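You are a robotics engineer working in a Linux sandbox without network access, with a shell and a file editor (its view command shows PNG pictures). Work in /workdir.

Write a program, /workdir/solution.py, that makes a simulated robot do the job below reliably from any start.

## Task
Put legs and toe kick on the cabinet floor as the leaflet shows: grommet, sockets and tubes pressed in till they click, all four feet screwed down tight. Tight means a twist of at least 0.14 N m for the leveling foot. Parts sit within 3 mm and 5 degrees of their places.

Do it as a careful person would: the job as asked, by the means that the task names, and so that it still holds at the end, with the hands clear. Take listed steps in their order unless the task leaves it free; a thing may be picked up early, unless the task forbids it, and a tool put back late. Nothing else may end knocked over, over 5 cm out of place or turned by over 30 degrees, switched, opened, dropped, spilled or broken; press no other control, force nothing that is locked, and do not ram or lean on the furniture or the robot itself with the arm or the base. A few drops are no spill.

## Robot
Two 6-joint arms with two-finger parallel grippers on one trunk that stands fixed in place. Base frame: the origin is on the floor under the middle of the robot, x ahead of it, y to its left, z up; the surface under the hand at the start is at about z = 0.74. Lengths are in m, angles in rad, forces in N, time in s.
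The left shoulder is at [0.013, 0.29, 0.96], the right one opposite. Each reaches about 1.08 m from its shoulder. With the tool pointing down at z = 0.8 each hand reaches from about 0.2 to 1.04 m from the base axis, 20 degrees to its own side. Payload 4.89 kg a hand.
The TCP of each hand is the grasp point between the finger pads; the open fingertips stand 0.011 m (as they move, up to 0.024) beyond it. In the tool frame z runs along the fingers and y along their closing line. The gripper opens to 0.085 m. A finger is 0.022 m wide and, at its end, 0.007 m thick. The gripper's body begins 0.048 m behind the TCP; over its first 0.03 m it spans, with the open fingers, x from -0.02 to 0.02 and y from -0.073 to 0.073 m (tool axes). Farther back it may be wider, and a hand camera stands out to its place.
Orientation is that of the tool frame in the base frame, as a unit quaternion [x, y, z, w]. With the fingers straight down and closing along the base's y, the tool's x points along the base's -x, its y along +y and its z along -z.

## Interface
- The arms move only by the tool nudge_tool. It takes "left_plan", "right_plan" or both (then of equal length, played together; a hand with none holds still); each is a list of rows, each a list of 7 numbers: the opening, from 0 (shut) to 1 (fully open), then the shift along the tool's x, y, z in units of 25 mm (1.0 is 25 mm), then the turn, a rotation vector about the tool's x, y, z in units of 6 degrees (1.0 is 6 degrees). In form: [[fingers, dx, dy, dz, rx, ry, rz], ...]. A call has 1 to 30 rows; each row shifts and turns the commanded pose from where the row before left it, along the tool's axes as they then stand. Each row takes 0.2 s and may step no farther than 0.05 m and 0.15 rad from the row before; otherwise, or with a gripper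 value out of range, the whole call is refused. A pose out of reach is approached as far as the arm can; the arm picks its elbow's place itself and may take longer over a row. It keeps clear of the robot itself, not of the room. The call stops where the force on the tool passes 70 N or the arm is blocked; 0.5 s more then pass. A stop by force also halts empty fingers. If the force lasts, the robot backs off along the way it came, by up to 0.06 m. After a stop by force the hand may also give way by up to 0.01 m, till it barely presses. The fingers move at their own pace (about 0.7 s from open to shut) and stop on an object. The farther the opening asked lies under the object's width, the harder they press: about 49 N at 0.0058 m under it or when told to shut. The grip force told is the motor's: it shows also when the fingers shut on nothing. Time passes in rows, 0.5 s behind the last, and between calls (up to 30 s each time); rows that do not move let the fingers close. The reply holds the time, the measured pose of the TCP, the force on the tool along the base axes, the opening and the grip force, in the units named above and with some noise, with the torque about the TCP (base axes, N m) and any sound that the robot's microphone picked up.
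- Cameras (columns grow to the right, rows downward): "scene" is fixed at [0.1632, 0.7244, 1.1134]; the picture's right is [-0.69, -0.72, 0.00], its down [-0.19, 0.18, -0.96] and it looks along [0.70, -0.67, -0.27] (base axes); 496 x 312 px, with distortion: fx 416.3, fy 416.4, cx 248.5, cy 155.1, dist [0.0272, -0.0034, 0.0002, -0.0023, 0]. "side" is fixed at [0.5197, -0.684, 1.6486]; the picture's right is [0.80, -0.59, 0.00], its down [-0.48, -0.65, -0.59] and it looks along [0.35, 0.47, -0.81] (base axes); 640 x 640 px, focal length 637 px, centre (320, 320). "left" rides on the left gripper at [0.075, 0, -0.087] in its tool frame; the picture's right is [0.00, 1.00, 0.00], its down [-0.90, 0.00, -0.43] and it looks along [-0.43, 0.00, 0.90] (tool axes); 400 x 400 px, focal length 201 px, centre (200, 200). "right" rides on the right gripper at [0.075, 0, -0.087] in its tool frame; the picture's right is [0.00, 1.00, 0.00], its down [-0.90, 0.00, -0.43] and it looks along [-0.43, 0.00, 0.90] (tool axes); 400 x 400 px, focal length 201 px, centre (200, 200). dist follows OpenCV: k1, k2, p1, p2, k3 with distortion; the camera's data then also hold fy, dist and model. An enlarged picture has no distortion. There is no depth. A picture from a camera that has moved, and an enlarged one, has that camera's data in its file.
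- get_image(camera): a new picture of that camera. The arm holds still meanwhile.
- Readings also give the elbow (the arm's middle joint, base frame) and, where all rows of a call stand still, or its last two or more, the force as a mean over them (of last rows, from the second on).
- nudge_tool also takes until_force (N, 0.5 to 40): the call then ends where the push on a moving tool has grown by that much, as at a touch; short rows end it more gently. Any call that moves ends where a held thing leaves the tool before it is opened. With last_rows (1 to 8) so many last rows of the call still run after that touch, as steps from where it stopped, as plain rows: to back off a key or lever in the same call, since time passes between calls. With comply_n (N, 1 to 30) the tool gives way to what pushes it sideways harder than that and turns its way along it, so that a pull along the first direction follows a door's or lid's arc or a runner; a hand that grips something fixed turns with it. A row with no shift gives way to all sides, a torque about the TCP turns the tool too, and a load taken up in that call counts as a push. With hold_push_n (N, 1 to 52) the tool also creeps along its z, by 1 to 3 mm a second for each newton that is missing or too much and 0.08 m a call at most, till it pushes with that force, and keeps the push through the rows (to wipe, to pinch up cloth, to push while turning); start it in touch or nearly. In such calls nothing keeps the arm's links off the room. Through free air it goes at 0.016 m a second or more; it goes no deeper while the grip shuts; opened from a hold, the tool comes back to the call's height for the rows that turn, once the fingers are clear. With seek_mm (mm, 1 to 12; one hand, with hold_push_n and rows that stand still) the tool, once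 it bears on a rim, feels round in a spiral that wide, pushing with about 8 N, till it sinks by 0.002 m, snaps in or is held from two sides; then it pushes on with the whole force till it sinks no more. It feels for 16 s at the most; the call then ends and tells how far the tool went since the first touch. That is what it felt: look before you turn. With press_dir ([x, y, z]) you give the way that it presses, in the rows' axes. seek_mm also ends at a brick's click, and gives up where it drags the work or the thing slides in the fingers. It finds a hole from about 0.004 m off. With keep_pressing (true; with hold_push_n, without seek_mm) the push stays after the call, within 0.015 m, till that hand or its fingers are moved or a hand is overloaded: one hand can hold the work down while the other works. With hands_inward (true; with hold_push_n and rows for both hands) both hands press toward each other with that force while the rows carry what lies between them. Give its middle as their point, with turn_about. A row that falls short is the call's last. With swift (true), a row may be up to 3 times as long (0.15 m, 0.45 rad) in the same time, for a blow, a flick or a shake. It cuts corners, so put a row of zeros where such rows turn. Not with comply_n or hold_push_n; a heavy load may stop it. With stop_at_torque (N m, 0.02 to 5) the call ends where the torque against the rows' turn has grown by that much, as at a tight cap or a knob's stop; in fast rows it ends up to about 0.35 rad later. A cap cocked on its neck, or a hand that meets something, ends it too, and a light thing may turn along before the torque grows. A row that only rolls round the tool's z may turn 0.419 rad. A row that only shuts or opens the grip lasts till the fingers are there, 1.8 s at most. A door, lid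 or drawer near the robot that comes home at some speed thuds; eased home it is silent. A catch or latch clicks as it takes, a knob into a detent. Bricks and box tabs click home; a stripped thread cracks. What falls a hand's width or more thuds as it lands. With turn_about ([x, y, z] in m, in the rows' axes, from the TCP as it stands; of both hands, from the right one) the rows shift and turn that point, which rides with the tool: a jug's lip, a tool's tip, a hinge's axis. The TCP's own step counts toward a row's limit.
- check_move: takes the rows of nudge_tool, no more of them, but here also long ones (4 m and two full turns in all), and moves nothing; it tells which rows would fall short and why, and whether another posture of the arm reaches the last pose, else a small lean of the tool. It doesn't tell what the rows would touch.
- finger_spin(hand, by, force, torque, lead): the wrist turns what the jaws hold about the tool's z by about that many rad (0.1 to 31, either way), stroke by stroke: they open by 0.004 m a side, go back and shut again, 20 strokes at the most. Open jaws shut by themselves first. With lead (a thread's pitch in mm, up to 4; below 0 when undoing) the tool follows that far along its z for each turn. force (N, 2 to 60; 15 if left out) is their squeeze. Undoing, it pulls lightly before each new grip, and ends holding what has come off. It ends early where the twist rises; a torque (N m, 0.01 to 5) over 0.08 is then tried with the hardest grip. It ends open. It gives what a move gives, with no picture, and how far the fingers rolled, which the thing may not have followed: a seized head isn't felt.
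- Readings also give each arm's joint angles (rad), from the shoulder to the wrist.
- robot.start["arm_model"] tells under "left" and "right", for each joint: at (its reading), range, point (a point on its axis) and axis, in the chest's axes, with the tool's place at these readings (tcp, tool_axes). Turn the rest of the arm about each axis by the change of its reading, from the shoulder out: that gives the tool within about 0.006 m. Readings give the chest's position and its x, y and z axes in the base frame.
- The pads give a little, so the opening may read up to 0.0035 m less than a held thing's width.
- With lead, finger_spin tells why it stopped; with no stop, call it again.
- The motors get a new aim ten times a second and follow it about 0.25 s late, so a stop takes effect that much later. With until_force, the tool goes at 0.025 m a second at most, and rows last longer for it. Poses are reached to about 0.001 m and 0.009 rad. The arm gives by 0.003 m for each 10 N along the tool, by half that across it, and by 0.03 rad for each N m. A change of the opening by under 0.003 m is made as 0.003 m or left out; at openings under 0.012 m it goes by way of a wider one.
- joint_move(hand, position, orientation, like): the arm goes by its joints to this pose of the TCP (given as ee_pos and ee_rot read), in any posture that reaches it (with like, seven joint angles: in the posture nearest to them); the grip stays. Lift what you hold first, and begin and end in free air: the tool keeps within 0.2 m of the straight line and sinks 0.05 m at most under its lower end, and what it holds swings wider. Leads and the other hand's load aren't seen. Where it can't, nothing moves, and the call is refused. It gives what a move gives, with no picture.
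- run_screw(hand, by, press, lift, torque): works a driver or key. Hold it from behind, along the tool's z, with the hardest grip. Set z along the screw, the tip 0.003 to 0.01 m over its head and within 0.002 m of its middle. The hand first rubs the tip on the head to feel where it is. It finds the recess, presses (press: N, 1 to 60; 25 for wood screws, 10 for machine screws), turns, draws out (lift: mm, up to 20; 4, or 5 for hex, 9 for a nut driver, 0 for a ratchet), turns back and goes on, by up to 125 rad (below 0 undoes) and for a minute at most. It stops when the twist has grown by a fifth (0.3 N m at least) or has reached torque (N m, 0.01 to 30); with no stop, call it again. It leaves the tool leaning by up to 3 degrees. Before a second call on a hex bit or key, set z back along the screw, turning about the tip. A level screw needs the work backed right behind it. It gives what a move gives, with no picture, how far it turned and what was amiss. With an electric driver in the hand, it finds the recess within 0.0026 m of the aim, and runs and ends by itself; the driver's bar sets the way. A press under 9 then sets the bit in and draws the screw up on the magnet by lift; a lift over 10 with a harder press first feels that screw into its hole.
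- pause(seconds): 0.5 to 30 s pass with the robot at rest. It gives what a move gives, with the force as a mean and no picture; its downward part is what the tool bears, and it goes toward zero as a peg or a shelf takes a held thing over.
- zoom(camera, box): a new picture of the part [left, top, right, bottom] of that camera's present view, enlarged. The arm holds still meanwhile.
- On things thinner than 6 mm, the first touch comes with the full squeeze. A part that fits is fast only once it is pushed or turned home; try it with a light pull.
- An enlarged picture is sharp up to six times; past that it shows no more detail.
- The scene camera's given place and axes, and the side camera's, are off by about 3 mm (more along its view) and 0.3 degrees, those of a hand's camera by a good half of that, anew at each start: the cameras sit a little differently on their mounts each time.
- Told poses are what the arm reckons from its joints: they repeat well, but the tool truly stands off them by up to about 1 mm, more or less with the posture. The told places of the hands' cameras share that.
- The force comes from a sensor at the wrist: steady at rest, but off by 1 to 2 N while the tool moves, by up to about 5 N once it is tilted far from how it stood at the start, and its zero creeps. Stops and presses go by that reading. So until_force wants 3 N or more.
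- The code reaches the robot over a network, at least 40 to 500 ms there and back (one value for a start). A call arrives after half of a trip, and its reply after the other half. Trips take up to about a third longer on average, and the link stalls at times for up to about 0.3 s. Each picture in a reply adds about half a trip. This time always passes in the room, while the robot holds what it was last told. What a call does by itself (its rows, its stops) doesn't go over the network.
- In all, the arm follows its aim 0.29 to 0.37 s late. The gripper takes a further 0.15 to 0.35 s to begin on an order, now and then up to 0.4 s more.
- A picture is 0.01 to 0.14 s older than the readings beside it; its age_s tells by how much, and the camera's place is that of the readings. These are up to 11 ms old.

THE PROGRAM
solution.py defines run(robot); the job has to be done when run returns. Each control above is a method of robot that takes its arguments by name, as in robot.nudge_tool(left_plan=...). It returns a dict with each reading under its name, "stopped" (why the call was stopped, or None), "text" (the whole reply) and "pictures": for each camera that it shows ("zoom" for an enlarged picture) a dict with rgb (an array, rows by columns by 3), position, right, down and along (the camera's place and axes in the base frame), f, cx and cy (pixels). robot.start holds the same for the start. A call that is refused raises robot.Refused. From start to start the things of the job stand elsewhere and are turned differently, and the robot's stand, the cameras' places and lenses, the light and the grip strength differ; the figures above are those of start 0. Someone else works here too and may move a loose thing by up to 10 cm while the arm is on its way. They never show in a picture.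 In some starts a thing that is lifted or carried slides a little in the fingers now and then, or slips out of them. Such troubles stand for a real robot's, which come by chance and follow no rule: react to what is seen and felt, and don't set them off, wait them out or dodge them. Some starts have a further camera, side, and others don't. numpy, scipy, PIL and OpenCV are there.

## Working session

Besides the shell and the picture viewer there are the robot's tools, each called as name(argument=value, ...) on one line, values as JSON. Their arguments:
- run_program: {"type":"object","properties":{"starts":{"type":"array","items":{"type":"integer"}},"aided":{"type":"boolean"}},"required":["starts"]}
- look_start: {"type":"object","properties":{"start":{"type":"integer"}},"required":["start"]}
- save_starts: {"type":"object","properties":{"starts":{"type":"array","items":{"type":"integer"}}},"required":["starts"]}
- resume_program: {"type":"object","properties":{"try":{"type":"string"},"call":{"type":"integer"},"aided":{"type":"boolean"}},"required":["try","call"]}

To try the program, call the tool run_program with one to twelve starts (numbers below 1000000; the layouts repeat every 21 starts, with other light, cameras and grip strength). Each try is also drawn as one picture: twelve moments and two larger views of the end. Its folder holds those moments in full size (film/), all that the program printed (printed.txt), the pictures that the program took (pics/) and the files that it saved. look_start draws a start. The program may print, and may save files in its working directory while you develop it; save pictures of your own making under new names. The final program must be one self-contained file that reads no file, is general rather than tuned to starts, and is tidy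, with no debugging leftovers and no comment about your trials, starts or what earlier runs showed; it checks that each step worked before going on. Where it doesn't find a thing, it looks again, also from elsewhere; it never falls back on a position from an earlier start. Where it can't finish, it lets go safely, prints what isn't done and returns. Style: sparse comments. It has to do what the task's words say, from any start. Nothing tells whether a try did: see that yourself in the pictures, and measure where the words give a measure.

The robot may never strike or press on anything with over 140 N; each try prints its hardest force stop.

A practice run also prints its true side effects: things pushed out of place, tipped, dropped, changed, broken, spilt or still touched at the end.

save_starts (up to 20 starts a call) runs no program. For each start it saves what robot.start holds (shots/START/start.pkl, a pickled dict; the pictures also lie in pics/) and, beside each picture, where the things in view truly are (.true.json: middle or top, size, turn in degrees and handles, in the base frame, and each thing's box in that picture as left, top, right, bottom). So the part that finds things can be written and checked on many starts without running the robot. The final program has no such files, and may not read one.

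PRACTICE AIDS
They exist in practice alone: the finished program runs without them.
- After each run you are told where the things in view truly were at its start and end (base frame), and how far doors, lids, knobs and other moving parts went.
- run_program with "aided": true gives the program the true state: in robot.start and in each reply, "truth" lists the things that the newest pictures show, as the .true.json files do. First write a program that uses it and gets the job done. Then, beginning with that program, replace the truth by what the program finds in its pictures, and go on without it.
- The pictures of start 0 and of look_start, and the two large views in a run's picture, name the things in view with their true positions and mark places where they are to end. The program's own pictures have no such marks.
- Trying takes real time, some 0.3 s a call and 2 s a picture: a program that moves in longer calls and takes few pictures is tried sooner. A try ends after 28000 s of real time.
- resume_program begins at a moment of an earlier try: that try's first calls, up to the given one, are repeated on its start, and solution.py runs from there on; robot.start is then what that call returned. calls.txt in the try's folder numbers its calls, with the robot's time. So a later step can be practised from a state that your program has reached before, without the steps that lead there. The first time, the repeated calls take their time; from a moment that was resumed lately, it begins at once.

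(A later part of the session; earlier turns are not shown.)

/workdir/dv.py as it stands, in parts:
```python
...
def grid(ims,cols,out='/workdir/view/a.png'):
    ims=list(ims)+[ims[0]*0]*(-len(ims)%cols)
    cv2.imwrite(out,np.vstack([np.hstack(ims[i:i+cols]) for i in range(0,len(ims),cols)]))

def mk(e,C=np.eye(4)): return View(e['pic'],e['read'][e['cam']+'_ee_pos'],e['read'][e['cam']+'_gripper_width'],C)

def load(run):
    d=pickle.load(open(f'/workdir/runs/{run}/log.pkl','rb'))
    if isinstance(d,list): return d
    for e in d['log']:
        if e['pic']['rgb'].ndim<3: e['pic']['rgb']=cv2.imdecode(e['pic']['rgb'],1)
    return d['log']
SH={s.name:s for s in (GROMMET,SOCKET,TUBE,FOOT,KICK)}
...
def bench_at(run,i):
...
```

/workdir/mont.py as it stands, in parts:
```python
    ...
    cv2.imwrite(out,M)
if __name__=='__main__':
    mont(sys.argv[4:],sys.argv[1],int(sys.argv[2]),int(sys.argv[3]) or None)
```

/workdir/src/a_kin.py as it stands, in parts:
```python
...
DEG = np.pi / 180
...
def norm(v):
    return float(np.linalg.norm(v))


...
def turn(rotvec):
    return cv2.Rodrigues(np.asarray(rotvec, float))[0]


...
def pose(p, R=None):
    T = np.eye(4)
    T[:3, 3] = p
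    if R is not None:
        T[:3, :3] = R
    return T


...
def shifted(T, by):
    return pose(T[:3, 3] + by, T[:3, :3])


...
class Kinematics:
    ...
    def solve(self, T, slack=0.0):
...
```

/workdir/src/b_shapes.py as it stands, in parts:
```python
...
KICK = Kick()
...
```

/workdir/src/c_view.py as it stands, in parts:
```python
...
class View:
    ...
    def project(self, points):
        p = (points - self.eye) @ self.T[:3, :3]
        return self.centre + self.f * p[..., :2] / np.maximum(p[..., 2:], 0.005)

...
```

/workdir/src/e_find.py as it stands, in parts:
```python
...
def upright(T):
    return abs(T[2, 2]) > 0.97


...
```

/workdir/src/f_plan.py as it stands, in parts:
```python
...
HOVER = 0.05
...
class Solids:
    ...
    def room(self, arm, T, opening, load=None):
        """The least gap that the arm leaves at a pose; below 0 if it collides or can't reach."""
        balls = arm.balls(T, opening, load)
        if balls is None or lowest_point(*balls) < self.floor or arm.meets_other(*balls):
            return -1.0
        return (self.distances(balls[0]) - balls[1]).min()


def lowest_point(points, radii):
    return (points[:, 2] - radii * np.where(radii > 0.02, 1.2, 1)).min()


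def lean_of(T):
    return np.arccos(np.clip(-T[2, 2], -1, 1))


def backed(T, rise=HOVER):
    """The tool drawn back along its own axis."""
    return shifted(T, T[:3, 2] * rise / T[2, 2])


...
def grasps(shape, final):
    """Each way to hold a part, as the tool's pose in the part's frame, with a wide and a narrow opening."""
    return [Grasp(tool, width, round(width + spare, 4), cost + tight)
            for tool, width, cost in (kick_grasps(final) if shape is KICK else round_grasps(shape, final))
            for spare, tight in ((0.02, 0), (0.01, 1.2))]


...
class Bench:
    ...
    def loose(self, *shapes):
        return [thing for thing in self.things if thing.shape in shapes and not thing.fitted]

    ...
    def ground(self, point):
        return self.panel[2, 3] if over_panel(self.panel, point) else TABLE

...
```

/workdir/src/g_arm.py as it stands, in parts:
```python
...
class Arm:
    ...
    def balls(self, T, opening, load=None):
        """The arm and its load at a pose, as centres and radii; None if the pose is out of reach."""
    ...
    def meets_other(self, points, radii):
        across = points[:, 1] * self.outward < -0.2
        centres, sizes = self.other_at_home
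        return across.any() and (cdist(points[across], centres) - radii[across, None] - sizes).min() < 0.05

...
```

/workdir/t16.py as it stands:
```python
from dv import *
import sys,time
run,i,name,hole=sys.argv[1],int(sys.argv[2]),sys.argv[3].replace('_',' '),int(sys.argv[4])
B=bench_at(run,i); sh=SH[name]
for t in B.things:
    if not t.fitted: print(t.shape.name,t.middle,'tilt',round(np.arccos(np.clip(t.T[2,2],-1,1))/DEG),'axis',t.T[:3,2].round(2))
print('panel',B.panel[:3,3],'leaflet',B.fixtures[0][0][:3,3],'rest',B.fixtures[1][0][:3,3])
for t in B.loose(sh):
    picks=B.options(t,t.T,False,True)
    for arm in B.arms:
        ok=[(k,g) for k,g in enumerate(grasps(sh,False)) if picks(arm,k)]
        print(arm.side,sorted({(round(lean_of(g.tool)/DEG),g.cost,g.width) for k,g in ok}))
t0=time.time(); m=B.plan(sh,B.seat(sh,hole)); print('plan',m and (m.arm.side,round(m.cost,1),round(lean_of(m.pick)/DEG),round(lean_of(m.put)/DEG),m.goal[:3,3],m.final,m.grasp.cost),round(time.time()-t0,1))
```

```bash
cd /workdir && cat t6.py; cat t13.py; for s in 13 18 14 15; do echo "== $s"; grep -A14 'FORCED DROP' runs/013_start$s/trace.txt | grep -E 'LOOK|Lost' | tr '\n' ' ' | sed 's/\[[^#]*#/[/g; s/  */ /g' | cut -c1-900; echo; done
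```

```text
from dv import *
import sys
ims=[]
for a in sys.argv[1:]:
    run,i=a.split(':'); e=load(run)[int(i)]; v=mk(e,e['C'])
    items=[(SH[e['load']],v.tool@e['hold'])] if e['load'] else [(SH[n],T) for n,T,f in e['things']]
    ims.append(draw(v,items,2,0.8)[150:750,100:700] if e['load'] else cv2.resize(draw(v,items,2,0.8),(600,600),interpolation=cv2.INTER_AREA))
grid(ims,min(3,len(ims)))
# multi-view identify test
from dv import *
import sys,time
TN={'pipe grommet':GROMMET,'leg socket':SOCKET,'leg tube':TUBE,'leveling foot':FOOT}
rng=np.random.default_rng(0)
for run in sys.argv[2:]:
    L=load(run); C={x['cam']:x['C'] for x in L}; cases={}
    panel=L[-1]['panel']
    for i,e in enumerate(L):
        ax=np.array(e['pic']['along']); eye=np.array(e['pic']['position'])
        for t in e['truth'] or []:
            if t['name'] in TN:
                c=np.array(t['centre'])
                if norm(c-eye)<0.38 and unit(c-eye)@ax>0.8 and unit(eye-c)[2]>0.7 and not any(f and n==TN[t['name']].name and norm(carry(T,TN[t['name']].middle)-c)<0.015 for n,T,f in e['things']):
                    cases.setdefault((t['name'],tuple((c*250).round()),t['tilt']//4),[]).append((i,t,eye))
    odd=[k for k,v in cases.items() if v[0][1]['tilt'] not in (0,90) or (v[0][1]['tilt']==0)==(k[0]=='leg tube')]
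    keys=odd+[list(cases)[j] for j in rng.permutation(len(cases))[:int(sys.argv[1])]]
    for key in keys:
        pick=[]; V=[]; sh=TN[key[0]]
        for i,t,eye in sorted(cases[key],key=lambda x:abs(norm(x[2]-x[1]['centre'])-0.27)):
            c=np.array(t['centre'])
            if len(V)<3 and all(norm(eye-p[2])>0.07 for p in pick):
                v=mk(L[i],C[L[i]['cam']])
                if v.shown(c+corners(*[(-.03,.03)]*3))>0.9: pick.append((i,t,eye)); V.append(v)
        if len(V)<2: continue
        t0=time.time(); B=bench_at(run,max(20,pick[0][0])); scr=B.hiding([x for x in B.things if x.fitted or x.shape is KICK])
        G=[[g for g in guess_rounds(v,panel,scr,c,0.04) if g.merit>0.6] for v in V]
        if not sum(G,[]): print(run,key[0],t['tilt'],'NO GUESS',[p[0] for p in pick]); continue
        g=identify(sum(G,[]),V); D=identify.debug
        sl=max([x for x in D[1:] if not any(abs(x.T[2,2]-R[2,2])<1e-6 for R in x.shape.rests)],key=lambda x:x.merit)
        wrong=max([x.merit for x in D if x.shape is not g.shape or x.T[:3,2]@g.T[:3,2]<0.8]+[0])
        ok=g.shape is sh and abs(np.arccos(g.T[2,2])/DEG-t['tilt'])<5
        print(run[2:],sh.name,t['tilt'],'ok ' if ok else 'BAD',f"{g.shape.name} {np.arccos(g.T[2,2])/DEG:.0f} err {(1000*(c-carry(g.T,g.shape.middle))).round()} rest {D[0].merit:.2f} slant {sl.merit:.2f} other {wrong:.2f} dyaw {(np.arctan2(g.T[1,2],g.T[0,2])/DEG-t['yaw'])%360 if t['tilt'] else 0:.0f} single",[round(x[0].merit,1) if x else 0 for x in G],[p[0] for p in pick],f'{time.time()-t0:.0f}s',flush=True)
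== 13
[68] !! Lost the grommet slipped out of the fingers [73] LOOK 20 [76] LOOK 21 [79] LOOK 22 [82] LOOK 23 [137] !! Lost the socket slipped out of the fingers [137] !! Lost the socket slipped out of the fingers [142] LOOK 29 [145] LOOK 30 [148] LOOK 31 [151] LOOK 32 [202] !! Lost the socket slipped out of the fingers [207] LOOK 38 [210] LOOK 39 [213] LOOK 40 [216] LOOK 41 [381] !! Lost the tube slipped out of the fingers [386] LOOK 71 [389] LOOK 72 [392] LOOK 73 [395] LOOK 74 [527] !! Lost the toe kick slipped out of the fingers [531] LOOK 85 [534] LOOK 86 [537] LOOK 87 [737] !! Lost the foot slipped out of the fingers [742] LOOK 109 [745] LOOK 110 [748] LOOK 111 [751] LOOK 112 

== 18
[68] !! Lost the grommet slipped out of the fingers [73] LOOK 20 [76] LOOK 21 [79] LOOK 22 [82] LOOK 23 [164] !! Lost the socket slipped out of the fingers [169] LOOK 33 [172] LOOK 34 [175] LOOK 35 [178] LOOK 36 

== 14
[68] !! Lost the grommet slipped out of the fingers [73] LOOK 20 [76] LOOK 21 [79] LOOK 22 [82] LOOK 23 [136] !! Lost the socket slipped out of the fingers [141] LOOK 29 [144] LOOK 30 [147] LOOK 31 [150] LOOK 32 [358] !! Lost the toe kick slipped out of the fingers [363] LOOK 52 [366] LOOK 53 [369] LOOK 54 [409] !! Lost the foot slipped out of the fingers [414] LOOK 62 [417] LOOK 63 [420] LOOK 64 [423] LOOK 65 [637] !! Lost the foot slipped out of the fingers [642] LOOK 72 [645] LOOK 73 [648] LOOK 74 [651] LOOK 75 

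== 15
[109] !! Lost the socket slipped out of the fingers [114] LOOK 26 [117] LOOK 27 [120] LOOK 28 [123] LOOK 29 [559] !! Lost the foot slipped out of the fingers [564] LOOK 52 [567] LOOK 53 [570] LOOK 54 [573] LOOK 55 
```

```bash
cd /workdir && cat > t17.py <<'E'
# crops round a point, raw and overlay
from dv import *
import sys
ims=[]
for a in sys.argv[1:]:
    run,idx,p=a.split(':'); L=load(run); p=np.array([float(x) for x in p.split(',')])
    for i in idx.split(','):
        e=L[int(i)]; v=mk(e,e['C']); u=v.project(p); r=int(0.06*v.f/norm(p-v.eye))
        im=np.clip(255*(v.rgb/255)**0.6,0,255).astype(np.uint8)[:,:,::-1]
        im=cv2.resize(cv2.getRectSubPix(im,(2*r,2*r),tuple(map(float,u))),(300,300),interpolation=cv2.INTER_CUBIC)
        cv2.putText(im,f'{run[9:]}:{i}',(3,14),0,0.5,(255,0,255),1); ims.append(im)
grid(ims,4)
E
python3 t17.py 013_start13:38,39,40,41:0.991,-0.149,0.76 013_start18:33,34,35,36:0.762,-0.188,0.76; grep -A45 '#601\]' runs/013_start15/trace.txt | head -5 | cut -c1-200;  sed -n '/#573\] = examine/,/#625/p' runs/013_start15/trace.txt | cut -c1-190 | head -70
```

```text
[1122.9 #601]   . r 5 o=74  [0.9005, -0.1149, 0.9221] F [0.1, -0.1, 0.0] M [0.0, 0.01, -0.02] w 0.0743 0.0  
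[1122.9 #601]   !! Trouble the foot did not come tight
[1122.9 #601] BACK_OFF 
[1128.7 #602] . r 25 o=74  [0.5801, -0.4992, 1.0308] F [0.5, 0.2, -0.1] M [-0.05, 0.05, 0.0] w 0.0743 0.1  
[1133.3 #603] . l 17 o=85  [0.7503, -0.0004, 1.0189] F [1.0, -1.8, 1.9] M [0.2, 0.23, 0.1] w 0.0851 0.0  
[1046.5 #573] = examine foot [0.957  0.4236 0.758 ] est 180 m1.80 tr2 TRUE  d=[ 7.  69.4 50. ] yaw=39.0 tilt=0
[1046.5 #573] = search 4 looks 
      toe kick [0.7935 0.2753 0.7871] est 0 m2.33 tr2 TRUE  d=[ 0.3 -1.2 -2.1] yaw=6.0 tilt=0
      foot [0.7972 0.4569 0.758 ] est 0 m1.69 tr1 TRUE  d=[-0.2 -0.9  0. ] yaw=119.0 tilt=0
      foot [1.049  0.3891 0.758 ] est 0 m1.93 tr1 TRUE  d=[-0.  -1.1  0. ] yaw=-132.0 tilt=0
      tube [ 1.0007 -0.1285  0.755 ] est 90 m2.34 tr2 TRUE  d=[-0.7  0.5  0. ] yaw=76.0 tilt=90
      foot [0.957  0.4236 0.758 ] est 180 m1.80 tr2 TRUE  d=[ 7.  69.4 50. ] yaw=39.0 tilt=0
[1046.5 #573] PLAN 
[1046.5 #573] = plan left foot at [0.797 0.457 0.758] tr1 cost 1.6 lean 28>28 open 0.074 gc 0.0 to [ 0.9002 -0.1152  0.8389] final=True
[1046.5 #573] EXAMINE foot [0.7972 0.4569 0.758 ] est 0 m1.69 tr1 TRUE  d=[-0.2 -0.9  0. ] yaw=119.0 tilt=0
[1066.5 #574]   . l 15 o=85  [0.8222, 0.4566, 0.9258] F [1.4, -1.5, 0.9] M [0.22, 0.19, 0.02] w 0.0851 0.0  
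[1067.5 #576]   LOOK 56
[1067.5 #576] = examine foot [0.7971 0.4569 0.758 ] est 0 m2.29 tr2 TRUE  d=[-0.1 -0.9  0. ] yaw=119.0 tilt=0
[1067.5 #576] PLAN 
[1067.5 #576] = plan left foot at [0.797 0.457 0.758] tr2 cost 1.1 lean 28>28 open 0.074 gc 0.0 to [ 0.9002 -0.1152  0.8389] final=True
[1067.5 #576] CONFIRM 
[1072.3 #577]   . l 6 o=85  [0.769, 0.4516, 0.8257] F [0.5, -1.3, 1.2] M [0.12, 0.14, 0.12] w 0.0851 0.1  
[1073.3 #579]   LOOK 57
[1073.3 #579] = confirm ok foot [0.7966 0.4566 0.758 ] est 0 m1.87 tr2 TRUE  d=[ 0.4 -0.6  0. ] yaw=119.0 tilt=0
[1073.3 #579] PICK_UP 
[1075.1 #580]   . l 3 o=74  [0.7684, 0.4513, 0.8252] F [0.5, -0.6, 1.1] M [0.03, 0.11, 0.07] w 0.0743 0.0  
[1078.2 #581]   . l 12 o=74 {'until_force': 7} [0.7937, 0.4561, 0.7758] F [0.8, -1.6, 1.8] M [0.17, 0.2, 0.14] w 0.0743 0.1  
[1080.4 #582]   . l 1 o=0  [0.7937, 0.4561, 0.7758] F [1.3, -1.6, 1.1] M [0.18, 0.22, 0.14] w 0.0529 40.5  
[1083.4 #584]   . l 6 o=0  [0.7935, 0.4558, 0.8255] F [1.1, -1.5, 0.5] M [0.15, 0.19, 0.13] w 0.0529 40.6  
[1083.4 #584] INSERT 
[1090.2 #585]   . l 30 o=0  [0.9248, -0.0246, 0.93] F [0.4, -1.1, 1.9] M [0.17, 0.21, 0.05] w 0.052 38.4  
[1092.6 #586]   . l 8 o=0  [0.8983, -0.1136, 0.9116] F [0.8, -1.9, 1.8] M [0.27, 0.24, 0.13] w 0.052 38.6  
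[1092.6 #586]   LOWER_IN put [ 0.8977 -0.1137  0.8743]
[1093.7 #587]     . l 2 o=0  [0.8982, -0.1137, 0.8985] F [1.0, -2.0, 2.1] M [0.31, 0.27, 0.1] w 0.052 38.0  
[1094.6 #588]     . l 1 o=0  [0.8982, -0.1137, 0.8988] F [1.0, -2.0, 2.3] M [0.31, 0.28, 0.1] w 0.052 38.3  
[1096.1 #589]     . l 6 o=0 {'until_force': 5} [0.8967, -0.1133, 0.8857] F [0.2, -0.6, 2.3] M [0.3, 0.32, 0.08] w 0.052 38.2  stopped in row 5 (left hand): the force on the tool changed by a
[1097.2 #590]     . l 2 o=0  [0.8971, -0.1132, 0.8859] F [-1.5, -0.9, 4.9] M [0.31, 0.33, 0.1] w 0.052 38.6  
[1098.2 #591]     . l 1 o=0  [0.8968, -0.1131, 0.8856] F [0.3, -1.0, 4.8] M [0.33, 0.36, 0.08] w 0.052 38.1  
[1099.7 #592]     . l 3 o=0 {'until_force': 7} [0.8965, -0.1127, 0.8758] F [1.3, -1.3, 2.6] M [0.25, 0.28, 0.09] w 0.052 38.4  stopped in row 3 (left hand): the force on the tool changed by 
[1099.7 #592]   = lower_in True off [-1.2  1.   1.5]
[1101.0 #593]   . l 1 o=74  [0.8965, -0.1137, 0.8757] F [1.0, -0.8, 1.8] M [0.12, 0.22, 0.04] w 0.0747 0.0  
[1102.8 #594]   . l 5 o=74  [0.8738, -0.1001, 0.925] F [0.8, -2.1, 1.9] M [0.28, 0.21, 0.07] w 0.0747 0.0  
[1102.8 #594] = insert clicked=False
[1102.8 #594] SCREW 
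[1108.6 #595]   . l 22 o=74  [0.579, 0.4999, 1.0295] F [0.3, -0.1, 1.0] M [0.01, 0.03, 0.02] w 0.0747 0.1  
[1115.4 #596]   . r 28 o=74  [0.8986, -0.1138, 0.9024] F [0.5, -0.1, 0.1] M [-0.01, 0.04, -0.01] w 0.0743 0.0  
[1117.5 #597]   . r 7 o=74 {'until_force': 7} [0.9005, -0.1149, 0.872] F [0.2, 0.4, 0.3] M [-0.09, 0.0, -0.01] w 0.0743 0.0  
[1118.8 #598]   . r 1 o=50  [0.9005, -0.1151, 0.8721] F [0.0, -1.3, 0.7] M [-0.02, -0.04, -0.02] w 0.052 4.1  
[1121.2 #600]   . r 1 o=74  [0.9005, -0.1151, 0.8721] F [0.0, 0.0, 0.5] M [-0.02, -0.03, -0.01] w 0.0743 0.0  
[1122.9 #601]   . r 5 o=74  [0.9005, -0.1149, 0.9221] F [0.1, -0.1, 0.0] M [0.0, 0.01, -0.02] w 0.0743 0.0  
[1122.9 #601]   !! Trouble the foot did not come tight
[1122.9 #601] BACK_OFF 
[1128.7 #602] . r 25 o=74  [0.5801, -0.4992, 1.0308] F [0.5, 0.2, -0.1] M [-0.05, 0.05, 0.0] w 0.0743 0.1  
[1133.3 #603] . l 17 o=85  [0.7503, -0.0004, 1.0189] F [1.0, -1.8, 1.9] M [0.2, 0.23, 0.1] w 0.0851 0.0  
[1134.3 #605] LOOK 58
[1138.0 #606] . l 14 o=85  [0.8193, 0.0211, 1.0351] F [0.2, -0.4, 0.6] M [0.04, 0.01, 0.01] w 0.0851 0.0  
[1139.1 #608] LOOK 59
[1143.4 #609] . l 17 o=85  [0.5794, 0.4994, 1.0302] F [0.6, -0.8, 0.6] M [0.09, 0.07, 0.02] w 0.0851 0.1  
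[1147.9 #610] . r 17 o=85  [0.7508, 0.0006, 1.0184] F [0.4, -0.3, 0.3] M [0.03, 0.04, 0.0] w 0.0851 0.1  
[1149.0 #612] LOOK 60
[1152.6 #613] . r 14 o=85  [0.8193, -0.0214, 1.0346] F [0.5, 0.1, 0.0] M [-0.03, 0.04, -0.02] w 0.0851 0.0  
[1153.7 #615] LOOK 61
[1153.7 #615] OFFSETS [-0.1  0.6 -0.3] TRUE OTHER leg tube d=[ -0.2   0.2 -49.9] yaw=-170.0 tilt=0;
[1153.7 #615] BACK_OFF 
[1153.7 #615] SCREW 
[1162.6 #616]   . r 30 o=74  [0.8928, -0.1045, 0.9165] F [0.1, 0.8, 0.2] M [-0.13, 0.0, 0.0] w 0.0743 0.1  
[1164.3 #617]   . r 5 o=74  [0.9004, -0.1151, 0.9011] F [0.5, 0.5, 0.1] M [-0.11, 0.05, 0.0] w 0.0743 0.0  
[1166.2 #618]   . r 6 o=74 {'until_force': 7} [0.9002, -0.1152, 0.8713] F [0.4, 0.2, 0.4] M [-0.04, 0.02, 0.0] w 0.0743 0.0  
[1167.6 #619]   . r 1 o=50  [0.9002, -0.1152, 0.8713] F [0.6, 0.0, 0.6] M [-0.03, 0.03, -0.02] w 0.052 4.3  
[1169.9 #621]   . r 1 o=74  [0.9002, -0.1152, 0.8714] F [0.8, 0.0, 0.2] M [-0.03, 0.06, -0.01] w 0.0743 0.0  
[1171.7 #622]   . r 5 o=74  [0.8996, -0.1152, 0.9209] F [0.6, -0.1, -0.2] M [-0.02, 0.08, -0.03] w 0.0743 0.0  
[1171.7 #622]   !! Trouble the foot did not come tight
[1171.7 #622] BACK_OFF 
[1177.5 #623] . r 25 o=74  [0.5774, -0.4995, 1.0268] F [0.5, 0.3, -0.3] M [-0.06, 0.06, -0.01] w 0.0743 0.1  
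[1181.6 #624] . l 17 o=85  [0.7501, -0.0003, 1.0179] F [0.7, -1.8, 1.3] M [0.2, 0.16, 0.13] w 0.0851 0.1  
```

View /workdir/view/a.png

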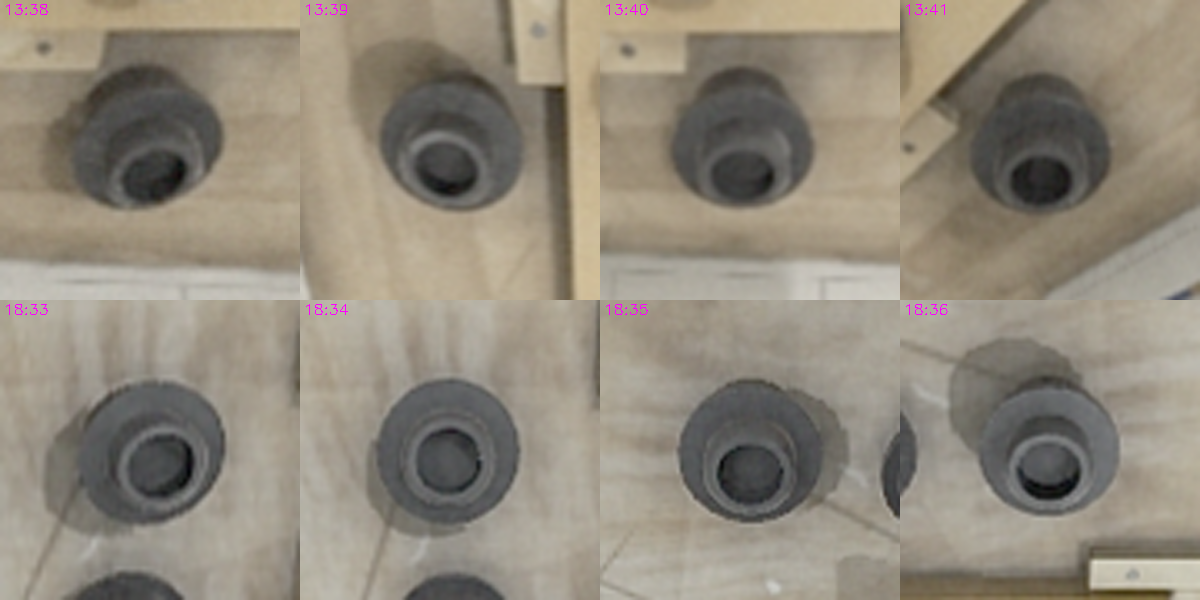

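```bash
cd /workdir && for s in 8 12 13 14 15 16 17 18 19 20; do echo -n "$s: "; grep -E '\. [lr] 1 o=50 ' runs/013_start$s/trace.txt | sed -E 's/.* w ([0-9.]+) ([0-9.]+).*/\1:\2/' | sed 's/^0.0//' | head -14 | tr '\n' ' '; echo; done; sed -n '/#870\] SCREW/,/#940\]/p' runs/013_start13/trace.txt | cut -c1-180 | tail -22
```

```text
8: 503:0.1 503:0.1 503:0.0 496:0.1 527:20.1 527:20.1 524:20.2 524:20.0 524:19.8 524:19.9 524:40.4 524:32.0 524:39.2 524:39.3 
12: 504:0.1 496:0.0 5:0.0 496:0.0 5:0.1 524:2.9 532:17.7 532:17.9 532:18.5 532:18.0 532:17.7 532:17.5 532:17.6 532:18.0 
13: 504:0.1 508:0.0 5:0.1 496:0.0 5:0.1 496:0.1 527:17.4 527:17.8 527:18.1 525:17.7 525:17.4 525:17.4 605:0.9 525:17.0 
14: 504:0.0 504:0.0 5:0.0 5:0.1 5:0.1 536:16.8 536:17.2 536:18.4 536:17.5 536:17.2 536:17.2 536:18.0 536:17.7 536:18.7 
15: 504:0.0 504:0.1 504:0.1 531:17.9 531:17.3 531:18.6 531:17.6 531:17.2 531:17.3 531:17.8 531:17.5 531:17.0 531:17.3 531:17.2 
16: 496:0.1 504:0.0 501:0.2 501:0.1 504:0.0 496:0.1 535:18.1 535:18.1 535:17.4 535:16.1 535:16.3 535:16.3 535:15.9 535:15.8 
17: 504:0.0 504:0.1 5:0.1 504:0.0 536:16.9 532:16.4 532:17.3 532:16.7 536:16.7 536:16.6 536:16.9 536:17.2 536:16.8 536:16.5 
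18: 504:0.0 504:0.0 5:0.0 536:17.0 536:17.3 536:16.4 536:16.2 531:16.1 531:16.6 531:15.8 531:16.5 536:16.5 536:15.6 536:16.1 
19: 495:0.1 495:0.0 499:0.0 499:0.1 503:0.0 534:17.9 534:18.5 534:17.1 53:17.6 534:17.4 534:17.5 534:17.5 534:18.0 534:18.1 
20: 505:0.1 505:0.0 505:0.1 505:0.0 537:18.2 537:18.6 537:18.3 537:18.2 537:19.0 537:18.3 537:18.8 537:18.5 537:19.0 537:18.6 
[2267.7 #903]   . l 1 o=50  [0.7706, 0.0655, 0.8605] F [1.9, 1.8, 1.7] M [-0.26, 0.31, 0.21] w 0.0531 17.2  
[2270.2 #905]   . l 1 o=50  [0.7706, 0.0655, 0.8605] F [2.1, 1.2, 2.0] M [-0.2, 0.32, 0.22] w 0.0531 17.0  
[2272.7 #907]   . l 1 o=50  [0.7706, 0.0655, 0.8605] F [2.5, 1.3, 2.4] M [-0.2, 0.39, 0.22] w 0.0531 16.6  
[2275.1 #909]   . l 1 o=50  [0.7706, 0.0655, 0.8605] F [2.4, 0.9, 2.2] M [-0.15, 0.38, 0.21] w 0.0531 16.9  
[2277.6 #911]   . l 1 o=50  [0.7706, 0.0656, 0.8604] F [2.4, 0.9, 2.0] M [-0.13, 0.37, 0.22] w 0.0531 16.7  
[2280.1 #913]   . l 1 o=50  [0.7706, 0.0656, 0.8604] F [2.5, 1.2, 1.9] M [-0.19, 0.4, 0.22] w 0.0531 16.5  
[2282.6 #915]   . l 1 o=50  [0.7706, 0.0656, 0.8604] F [2.2, 0.9, 2.4] M [-0.14, 0.34, 0.22] w 0.0531 17.1  
[2285.1 #917]   . l 1 o=50  [0.7706, 0.0656, 0.8604] F [2.1, 0.8, 2.3] M [-0.13, 0.32, 0.21] w 0.0531 17.4  
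[2287.6 #919]   . l 1 o=50  [0.7706, 0.0656, 0.8604] F [2.6, 0.8, 2.6] M [-0.11, 0.39, 0.21] w 0.0531 17.1  
[2290.0 #921]   . l 1 o=50  [0.7706, 0.0656, 0.8604] F [2.3, 0.9, 2.6] M [-0.14, 0.35, 0.21] w 0.0531 17.4  
[2292.5 #923]   . l 1 o=50  [0.7706, 0.0656, 0.8604] F [2.1, 0.6, 2.5] M [-0.09, 0.33, 0.21] w 0.0531 16.6  
[2294.1 #924]   . l 1 o=74  [0.7706, 0.0655, 0.8604] F [2.3, 0.7, 2.6] M [-0.11, 0.36, -0.05] w 0.0739 0.1  
[2301.1 #925]   . l 30 o=74  [0.7698, 0.0648, 0.8627] F [2.4, 1.0, 1.8] M [-0.18, 0.37, -0.04] w 0.0739 0.0  
[2303.1 #926]   . l 5 o=74  [0.7698, 0.0648, 0.8628] F [1.5, 1.1, 1.6] M [-0.15, 0.23, -0.04] w 0.0739 0.1  
[2304.8 #927]   . l 1 o=50  [0.7697, 0.0655, 0.8634] F [4.7, 2.0, 3.3] M [-0.09, 0.32, -0.04] w 0.0536 17.7  
[2307.4 #929]   . l 30 o=50 {'stop_at_torque': 0.2} [0.7699, 0.0655, 0.8634] F [2.3, 2.6, 1.7] M [-0.2, 0.27, -0.29] w 0.0536 17.6  stopped in row 3 (left hand): the torque grew by
[2309.9 #931]   . l 1 o=50  [0.7699, 0.0656, 0.8634] F [1.9, 1.7, 1.4] M [-0.19, 0.28, -0.1] w 0.0536 17.8  
[2312.4 #933]   . l 1 o=50  [0.77, 0.0656, 0.8634] F [2.4, 1.2, 1.1] M [-0.16, 0.36, 0.07] w 0.0536 17.3  
[2314.9 #935]   . l 1 o=50  [0.77, 0.0657, 0.8634] F [2.0, 1.1, 0.9] M [-0.14, 0.3, 0.21] w 0.0536 17.3  
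[2317.4 #937]   . l 1 o=50  [0.77, 0.0657, 0.8634] F [2.2, 1.1, 1.1] M [-0.17, 0.35, 0.51] w 0.0536 17.1  
[2320.4 #939]   . l 1 o=74  [0.77, 0.0657, 0.8634] F [2.3, 1.4, 0.9] M [-0.21, 0.35, -0.03] w 0.0739 0.1  
[2322.4 #940]   . l 5 o=74  [0.7698, 0.0656, 0.9137] F [2.1, 1.5, 1.6] M [-0.23, 0.31, -0.05] w 0.0739 0.0  
```

```bash
cd /workdir && python3 t17.py 013_start14:72,73,74,75:1.03,0.451,0.758 013_start15:52,53,54,55:0.957,0.4236,0.758; grep -E "LOOK" runs/013_start15/trace.txt | tail -1; python3 t16.py 013_start15 -1 tube 4;  python3 t16.py 013_start16 -1 toe_kick 0; sed -n '/#486\]/,/FAILED/p' runs/013_start16/trace.txt | grep -v '\] *\. [lr] ' | grep -v '^      ' | cut -c1-180
```

```text
[1716.7 #867] LOOK 95
toe kick [0.7935 0.2753 0.7871] tilt 0 axis [ 0. -0.  1.]
tube [ 1.0007 -0.1285  0.755 ] tilt 90 axis [0.26 0.97 0.  ]
foot [0.9571 0.4229 0.758 ] tilt 180 axis [ 0.  0. -1.]
panel [ 0.835  -0.0002  0.758 ] leaflet [1.1421 0.0705 0.8712] rest [0.7935 0.2754 0.7556]
left []
right []
plan None 0.1
toe kick [ 0.756  -0.3065  0.748 ] tilt 89 axis [-0.5  -0.87  0.01]
panel [ 0.8347 -0.0007  0.7577] leaflet [1.1067 0.052  0.8712] rest [0.839  0.2289 0.7554]
left []
right []
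plan None 0.0
[1023.6 #486]   !! Lost the toe kick slipped out of the fingers
[1026.2 #487] BACK_OFF 
[1026.2 #487] FIND_TOE_KICK 
[1030.5 #490]   LOOK 62
[1035.5 #493]   LOOK 63
[1042.9 #496]   LOOK 64
[1042.9 #496] = find_toe_kick toe kick [0.8219 0.2009 0.7718] est 97 m2.38 tr2 TRUE  d=[ 1.1 -0.5 -0.6] yaw=-85.0 tilt=81
[1042.9 #496] = search 3 looks 
[1042.9 #496] PLAN 
[1042.9 #496] = plan left toe kick at [0.822 0.201 0.772] tr2 cost 5.0 lean 7>0 open 0.063 gc 0.5 to [ 0.7374 -0.3389  0.748 ] final=False
[1042.9 #496] CONFIRM 
[1059.0 #499]   LOOK 65
[1059.0 #499] = confirm ok toe kick [0.8225 0.201  0.7718] est 97 m2.38 tr2 TRUE  d=[ 0.6 -0.6 -0.6] yaw=-85.0 tilt=81
[1059.0 #499] PICK_UP 
[1069.5 #504] PUT_DOWN 
[1088.2 #510] PLAN 
[1088.2 #510] = plan right toe kick at [ 0.756 -0.306  0.748] tr1 cost 5.1 lean 36>54 open 0.063 gc 0.5 to [ 0.7562 -0.2764  0.74  ] final=False
[1088.2 #510] FIND_TOE_KICK 
[1100.5 #514]   LOOK 66
[1105.5 #517]   LOOK 67
[1113.0 #520]   LOOK 68
[1113.0 #520] = find_toe_kick toe kick [ 0.756  -0.3065  0.748 ] est 89 m2.61 tr2 TRUE  d=[ 1.2  0.8 52. ] yaw=-30.0 tilt=90
[1113.0 #520] = search 3 looks 
[1113.0 #520] PLAN 
[1113.0 #520] = plan None
[1113.0 #520] PLAN 
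[1113.0 #520] = plan None
[1113.0 #520] CLEARING 
[1113.0 #520] = clearing None
[1113.0 #520] FAILED toe kick 0 no toe kick could be brought to its place
```

View /workdir/view/a.png

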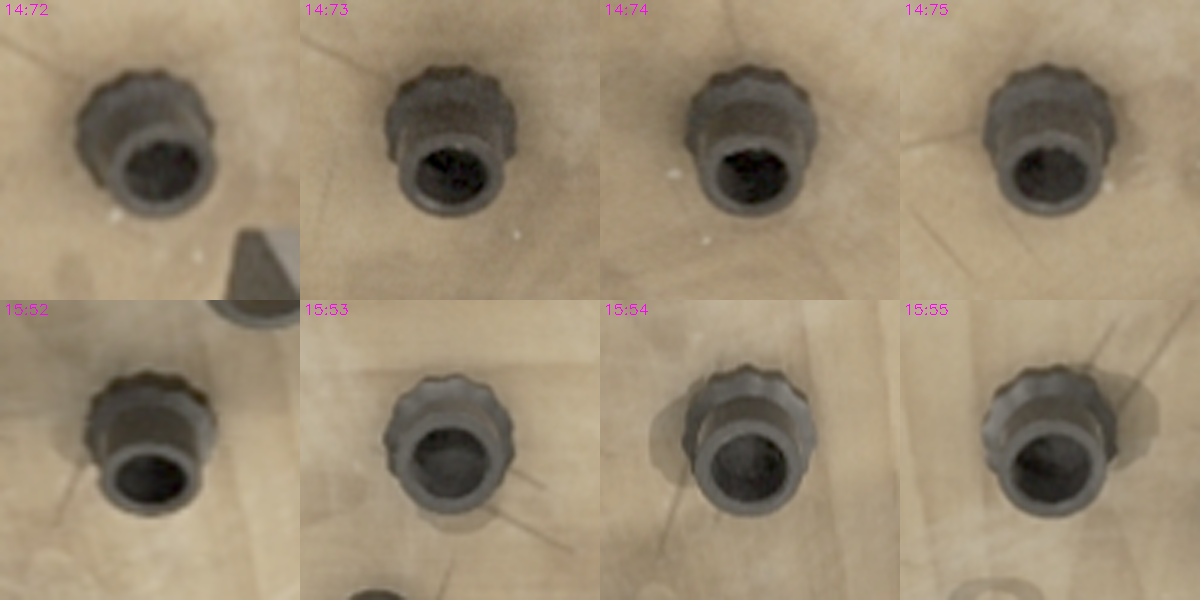

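```bash
cd /workdir && cat > t18.py <<'E'
from dv import *
import sys,collections
def why(B,t,final=False):
    solids=B.solids(B.ground(t.middle),t); sh=t.shape
    for arm in B.arms:
        rows=[]
        for g in grasps(sh,final)[1::2]:
            spins=[0] if sh is KICK else range(0,360,10) if upright(t.T) else [0,7,14,-7,-14,180,187,194,173,166]
            c=collections.Counter(); best=-9
            for s in spins:
                tool=t.T@pose(Z*0,turn(Z*s*DEG))@g.tool
                if lean_of(tool)>66*DEG: continue
                if arm.kin.solve(tool) is None: c['reach']+=1; continue
                if arm.kin.solve(shifted(tool,Z*HOVER)) is None: c['hover']+=1; continue
                b=arm.balls(tool,g.opening)
                if lowest_point(*b)<solids.floor: c['floor']+=1; continue
                if arm.meets_other(*b): c['other']+=1; continue
                rs=[solids.room(arm,T,g.opening) for T in (tool,backed(tool,0.02),backed(tool),shifted(tool,Z*0.02),shifted(tool,Z*HOVER))]
                c[f'room{np.argmin(rs)}']+=1; best=max(best,min(rs))
            if c: rows.append(f"{lean_of(g.tool)/DEG:.0f}/{g.cost:.1f}:"+','.join(f'{k}{v}' for k,v in c.items())+(f'[{best*1000:.0f}]' if best>-9 else ''))
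        print(arm.side,' '.join(rows)[:1500])
if __name__=='__main__':
    B=bench_at(sys.argv[1],int(sys.argv[2]))
    for t in B.loose(SH[sys.argv[3].replace('_',' ')]): print(t.T[:3].round(3)); why(B,t)
E
python3 t18.py 013_start15 -1 tube; python3 t18.py 013_start16 70 toe_kick; python3 t6.py 013_start15:44 013_start16:68 013_start16:65; grep -n LOOK runs/013_start15/trace.txt | sed -n '40,50p' | cut -c1-40 | tr '\n' ' '
```

```text
[[ 0.    -0.966  0.259  0.989]
 [ 0.     0.259  0.966 -0.171]
 [-1.     0.     0.     0.755]]
left 28/1.2:reach5 28/1.2:reach5 36/1.2:reach5 36/1.2:reach5 36/2.7:reach5 36/2.7:reach5 45/1.2:reach5 45/1.2:reach5 45/2.7:reach5 45/2.7:reach5 54/1.2:reach5 54/1.2:reach5 54/2.7:reach5 54/2.7:reach5 70/1.2:reach5 70/1.2:reach5 70/2.7:reach5 70/2.7:reach5 90/1.2:reach5 90/1.2:reach5 90/2.7:reach5 90/2.7:reach5 110/1.2:reach5 110/1.2:reach5 110/2.7:reach5 110/2.7:reach5 125/1.2:reach5 125/1.2:reach5 125/2.7:reach5 125/2.7:reach5 135/1.2:reach5 135/1.2:reach5 135/2.7:reach5 135/2.7:reach5 144/1.2:reach5 144/1.2:reach5 144/2.7:reach5 144/2.7:reach5 90/3.2:reach5 90/3.2:reach5 90/5.2:reach5 90/5.2:reach5 90/3.2:reach5 90/3.2:reach5 90/5.2:reach5 90/5.2:reach5 90/3.2:reach5 90/3.2:reach5 90/5.2:reach5 90/5.2:reach5
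right 28/1.2:reach5 28/1.2:reach5 36/1.2:reach5 36/1.2:reach5 36/2.7:reach5 36/2.7:reach5 45/1.2:reach5 45/1.2:reach5 45/2.7:reach5 45/2.7:reach5 54/1.2:reach5 54/1.2:reach5 54/2.7:reach5 54/2.7:reach5 70/1.2:reach5 70/1.2:reach5 70/2.7:reach5 70/2.7:reach5 90/1.2:reach5 90/1.2:reach5 90/2.7:reach5 90/2.7:reach5 110/1.2:reach3,room01,floor1[-3] 110/1.2:reach3,room01,floor1[-3] 110/2.7:reach3,room01,room41[1] 110/2.7:reach3,room01,room41[1] 125/1.2:room02,reach2,floor1[-1] 125/1.2:room02,reach2,floor1[-1] 125/2.7:room03,reach2[0] 125/2.7:room03,reach2[0] 135/1.2:room03,reach1,floor1[2] 135/1.2:room03,reach1,floor1[2] 135/2.7:room04,reach1[-1] 135/2.7:room04,reach1[-1] 144/1.2:floor4,reach1 144/1.2:room03,reach1,floor1[0] 144/2.7:floor5 144/2.7:room05[1] 90/3.2:reach4,room21[-19] 90/3.2:reach4,room21[-19] 90/5.2:reach4,room11[-13] 90/5.2:reach4,room11[-13] 90/3.2:reach5 90/3.2:reach5 90/5.2:reach5 90/5.2:reach5 90/3.2:reach5 90/3.2:reach5 90/5.2:reach5 90/5.2:reach5
[[-0.865 -0.005 -0.501  0.775]
 [ 0.501 -0.009 -0.865 -0.274]
 [-0.001 -1.     0.01   0.748]]
left 
right 
431:[ 563.4 #327]   LOOK 39 433:[ 568.3 #330]   LOOK 40 435:[ 575.5 #333]   LOOK 41 451:[ 590.4 #336]   LOOK 42 500:[ 648.6 #374]   LOOK 43 506:[ 655.8 #377]   LOOK 44 538:[ 702.0 #401]   LOOK 45 545:[ 714.1 #405]   LOOK 46 574:[ 752.8 #426]   LOOK 47 587:[ 766.8 #430]   LOOK 48 593:[ 776.1 #433]   LOOK 49 
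```

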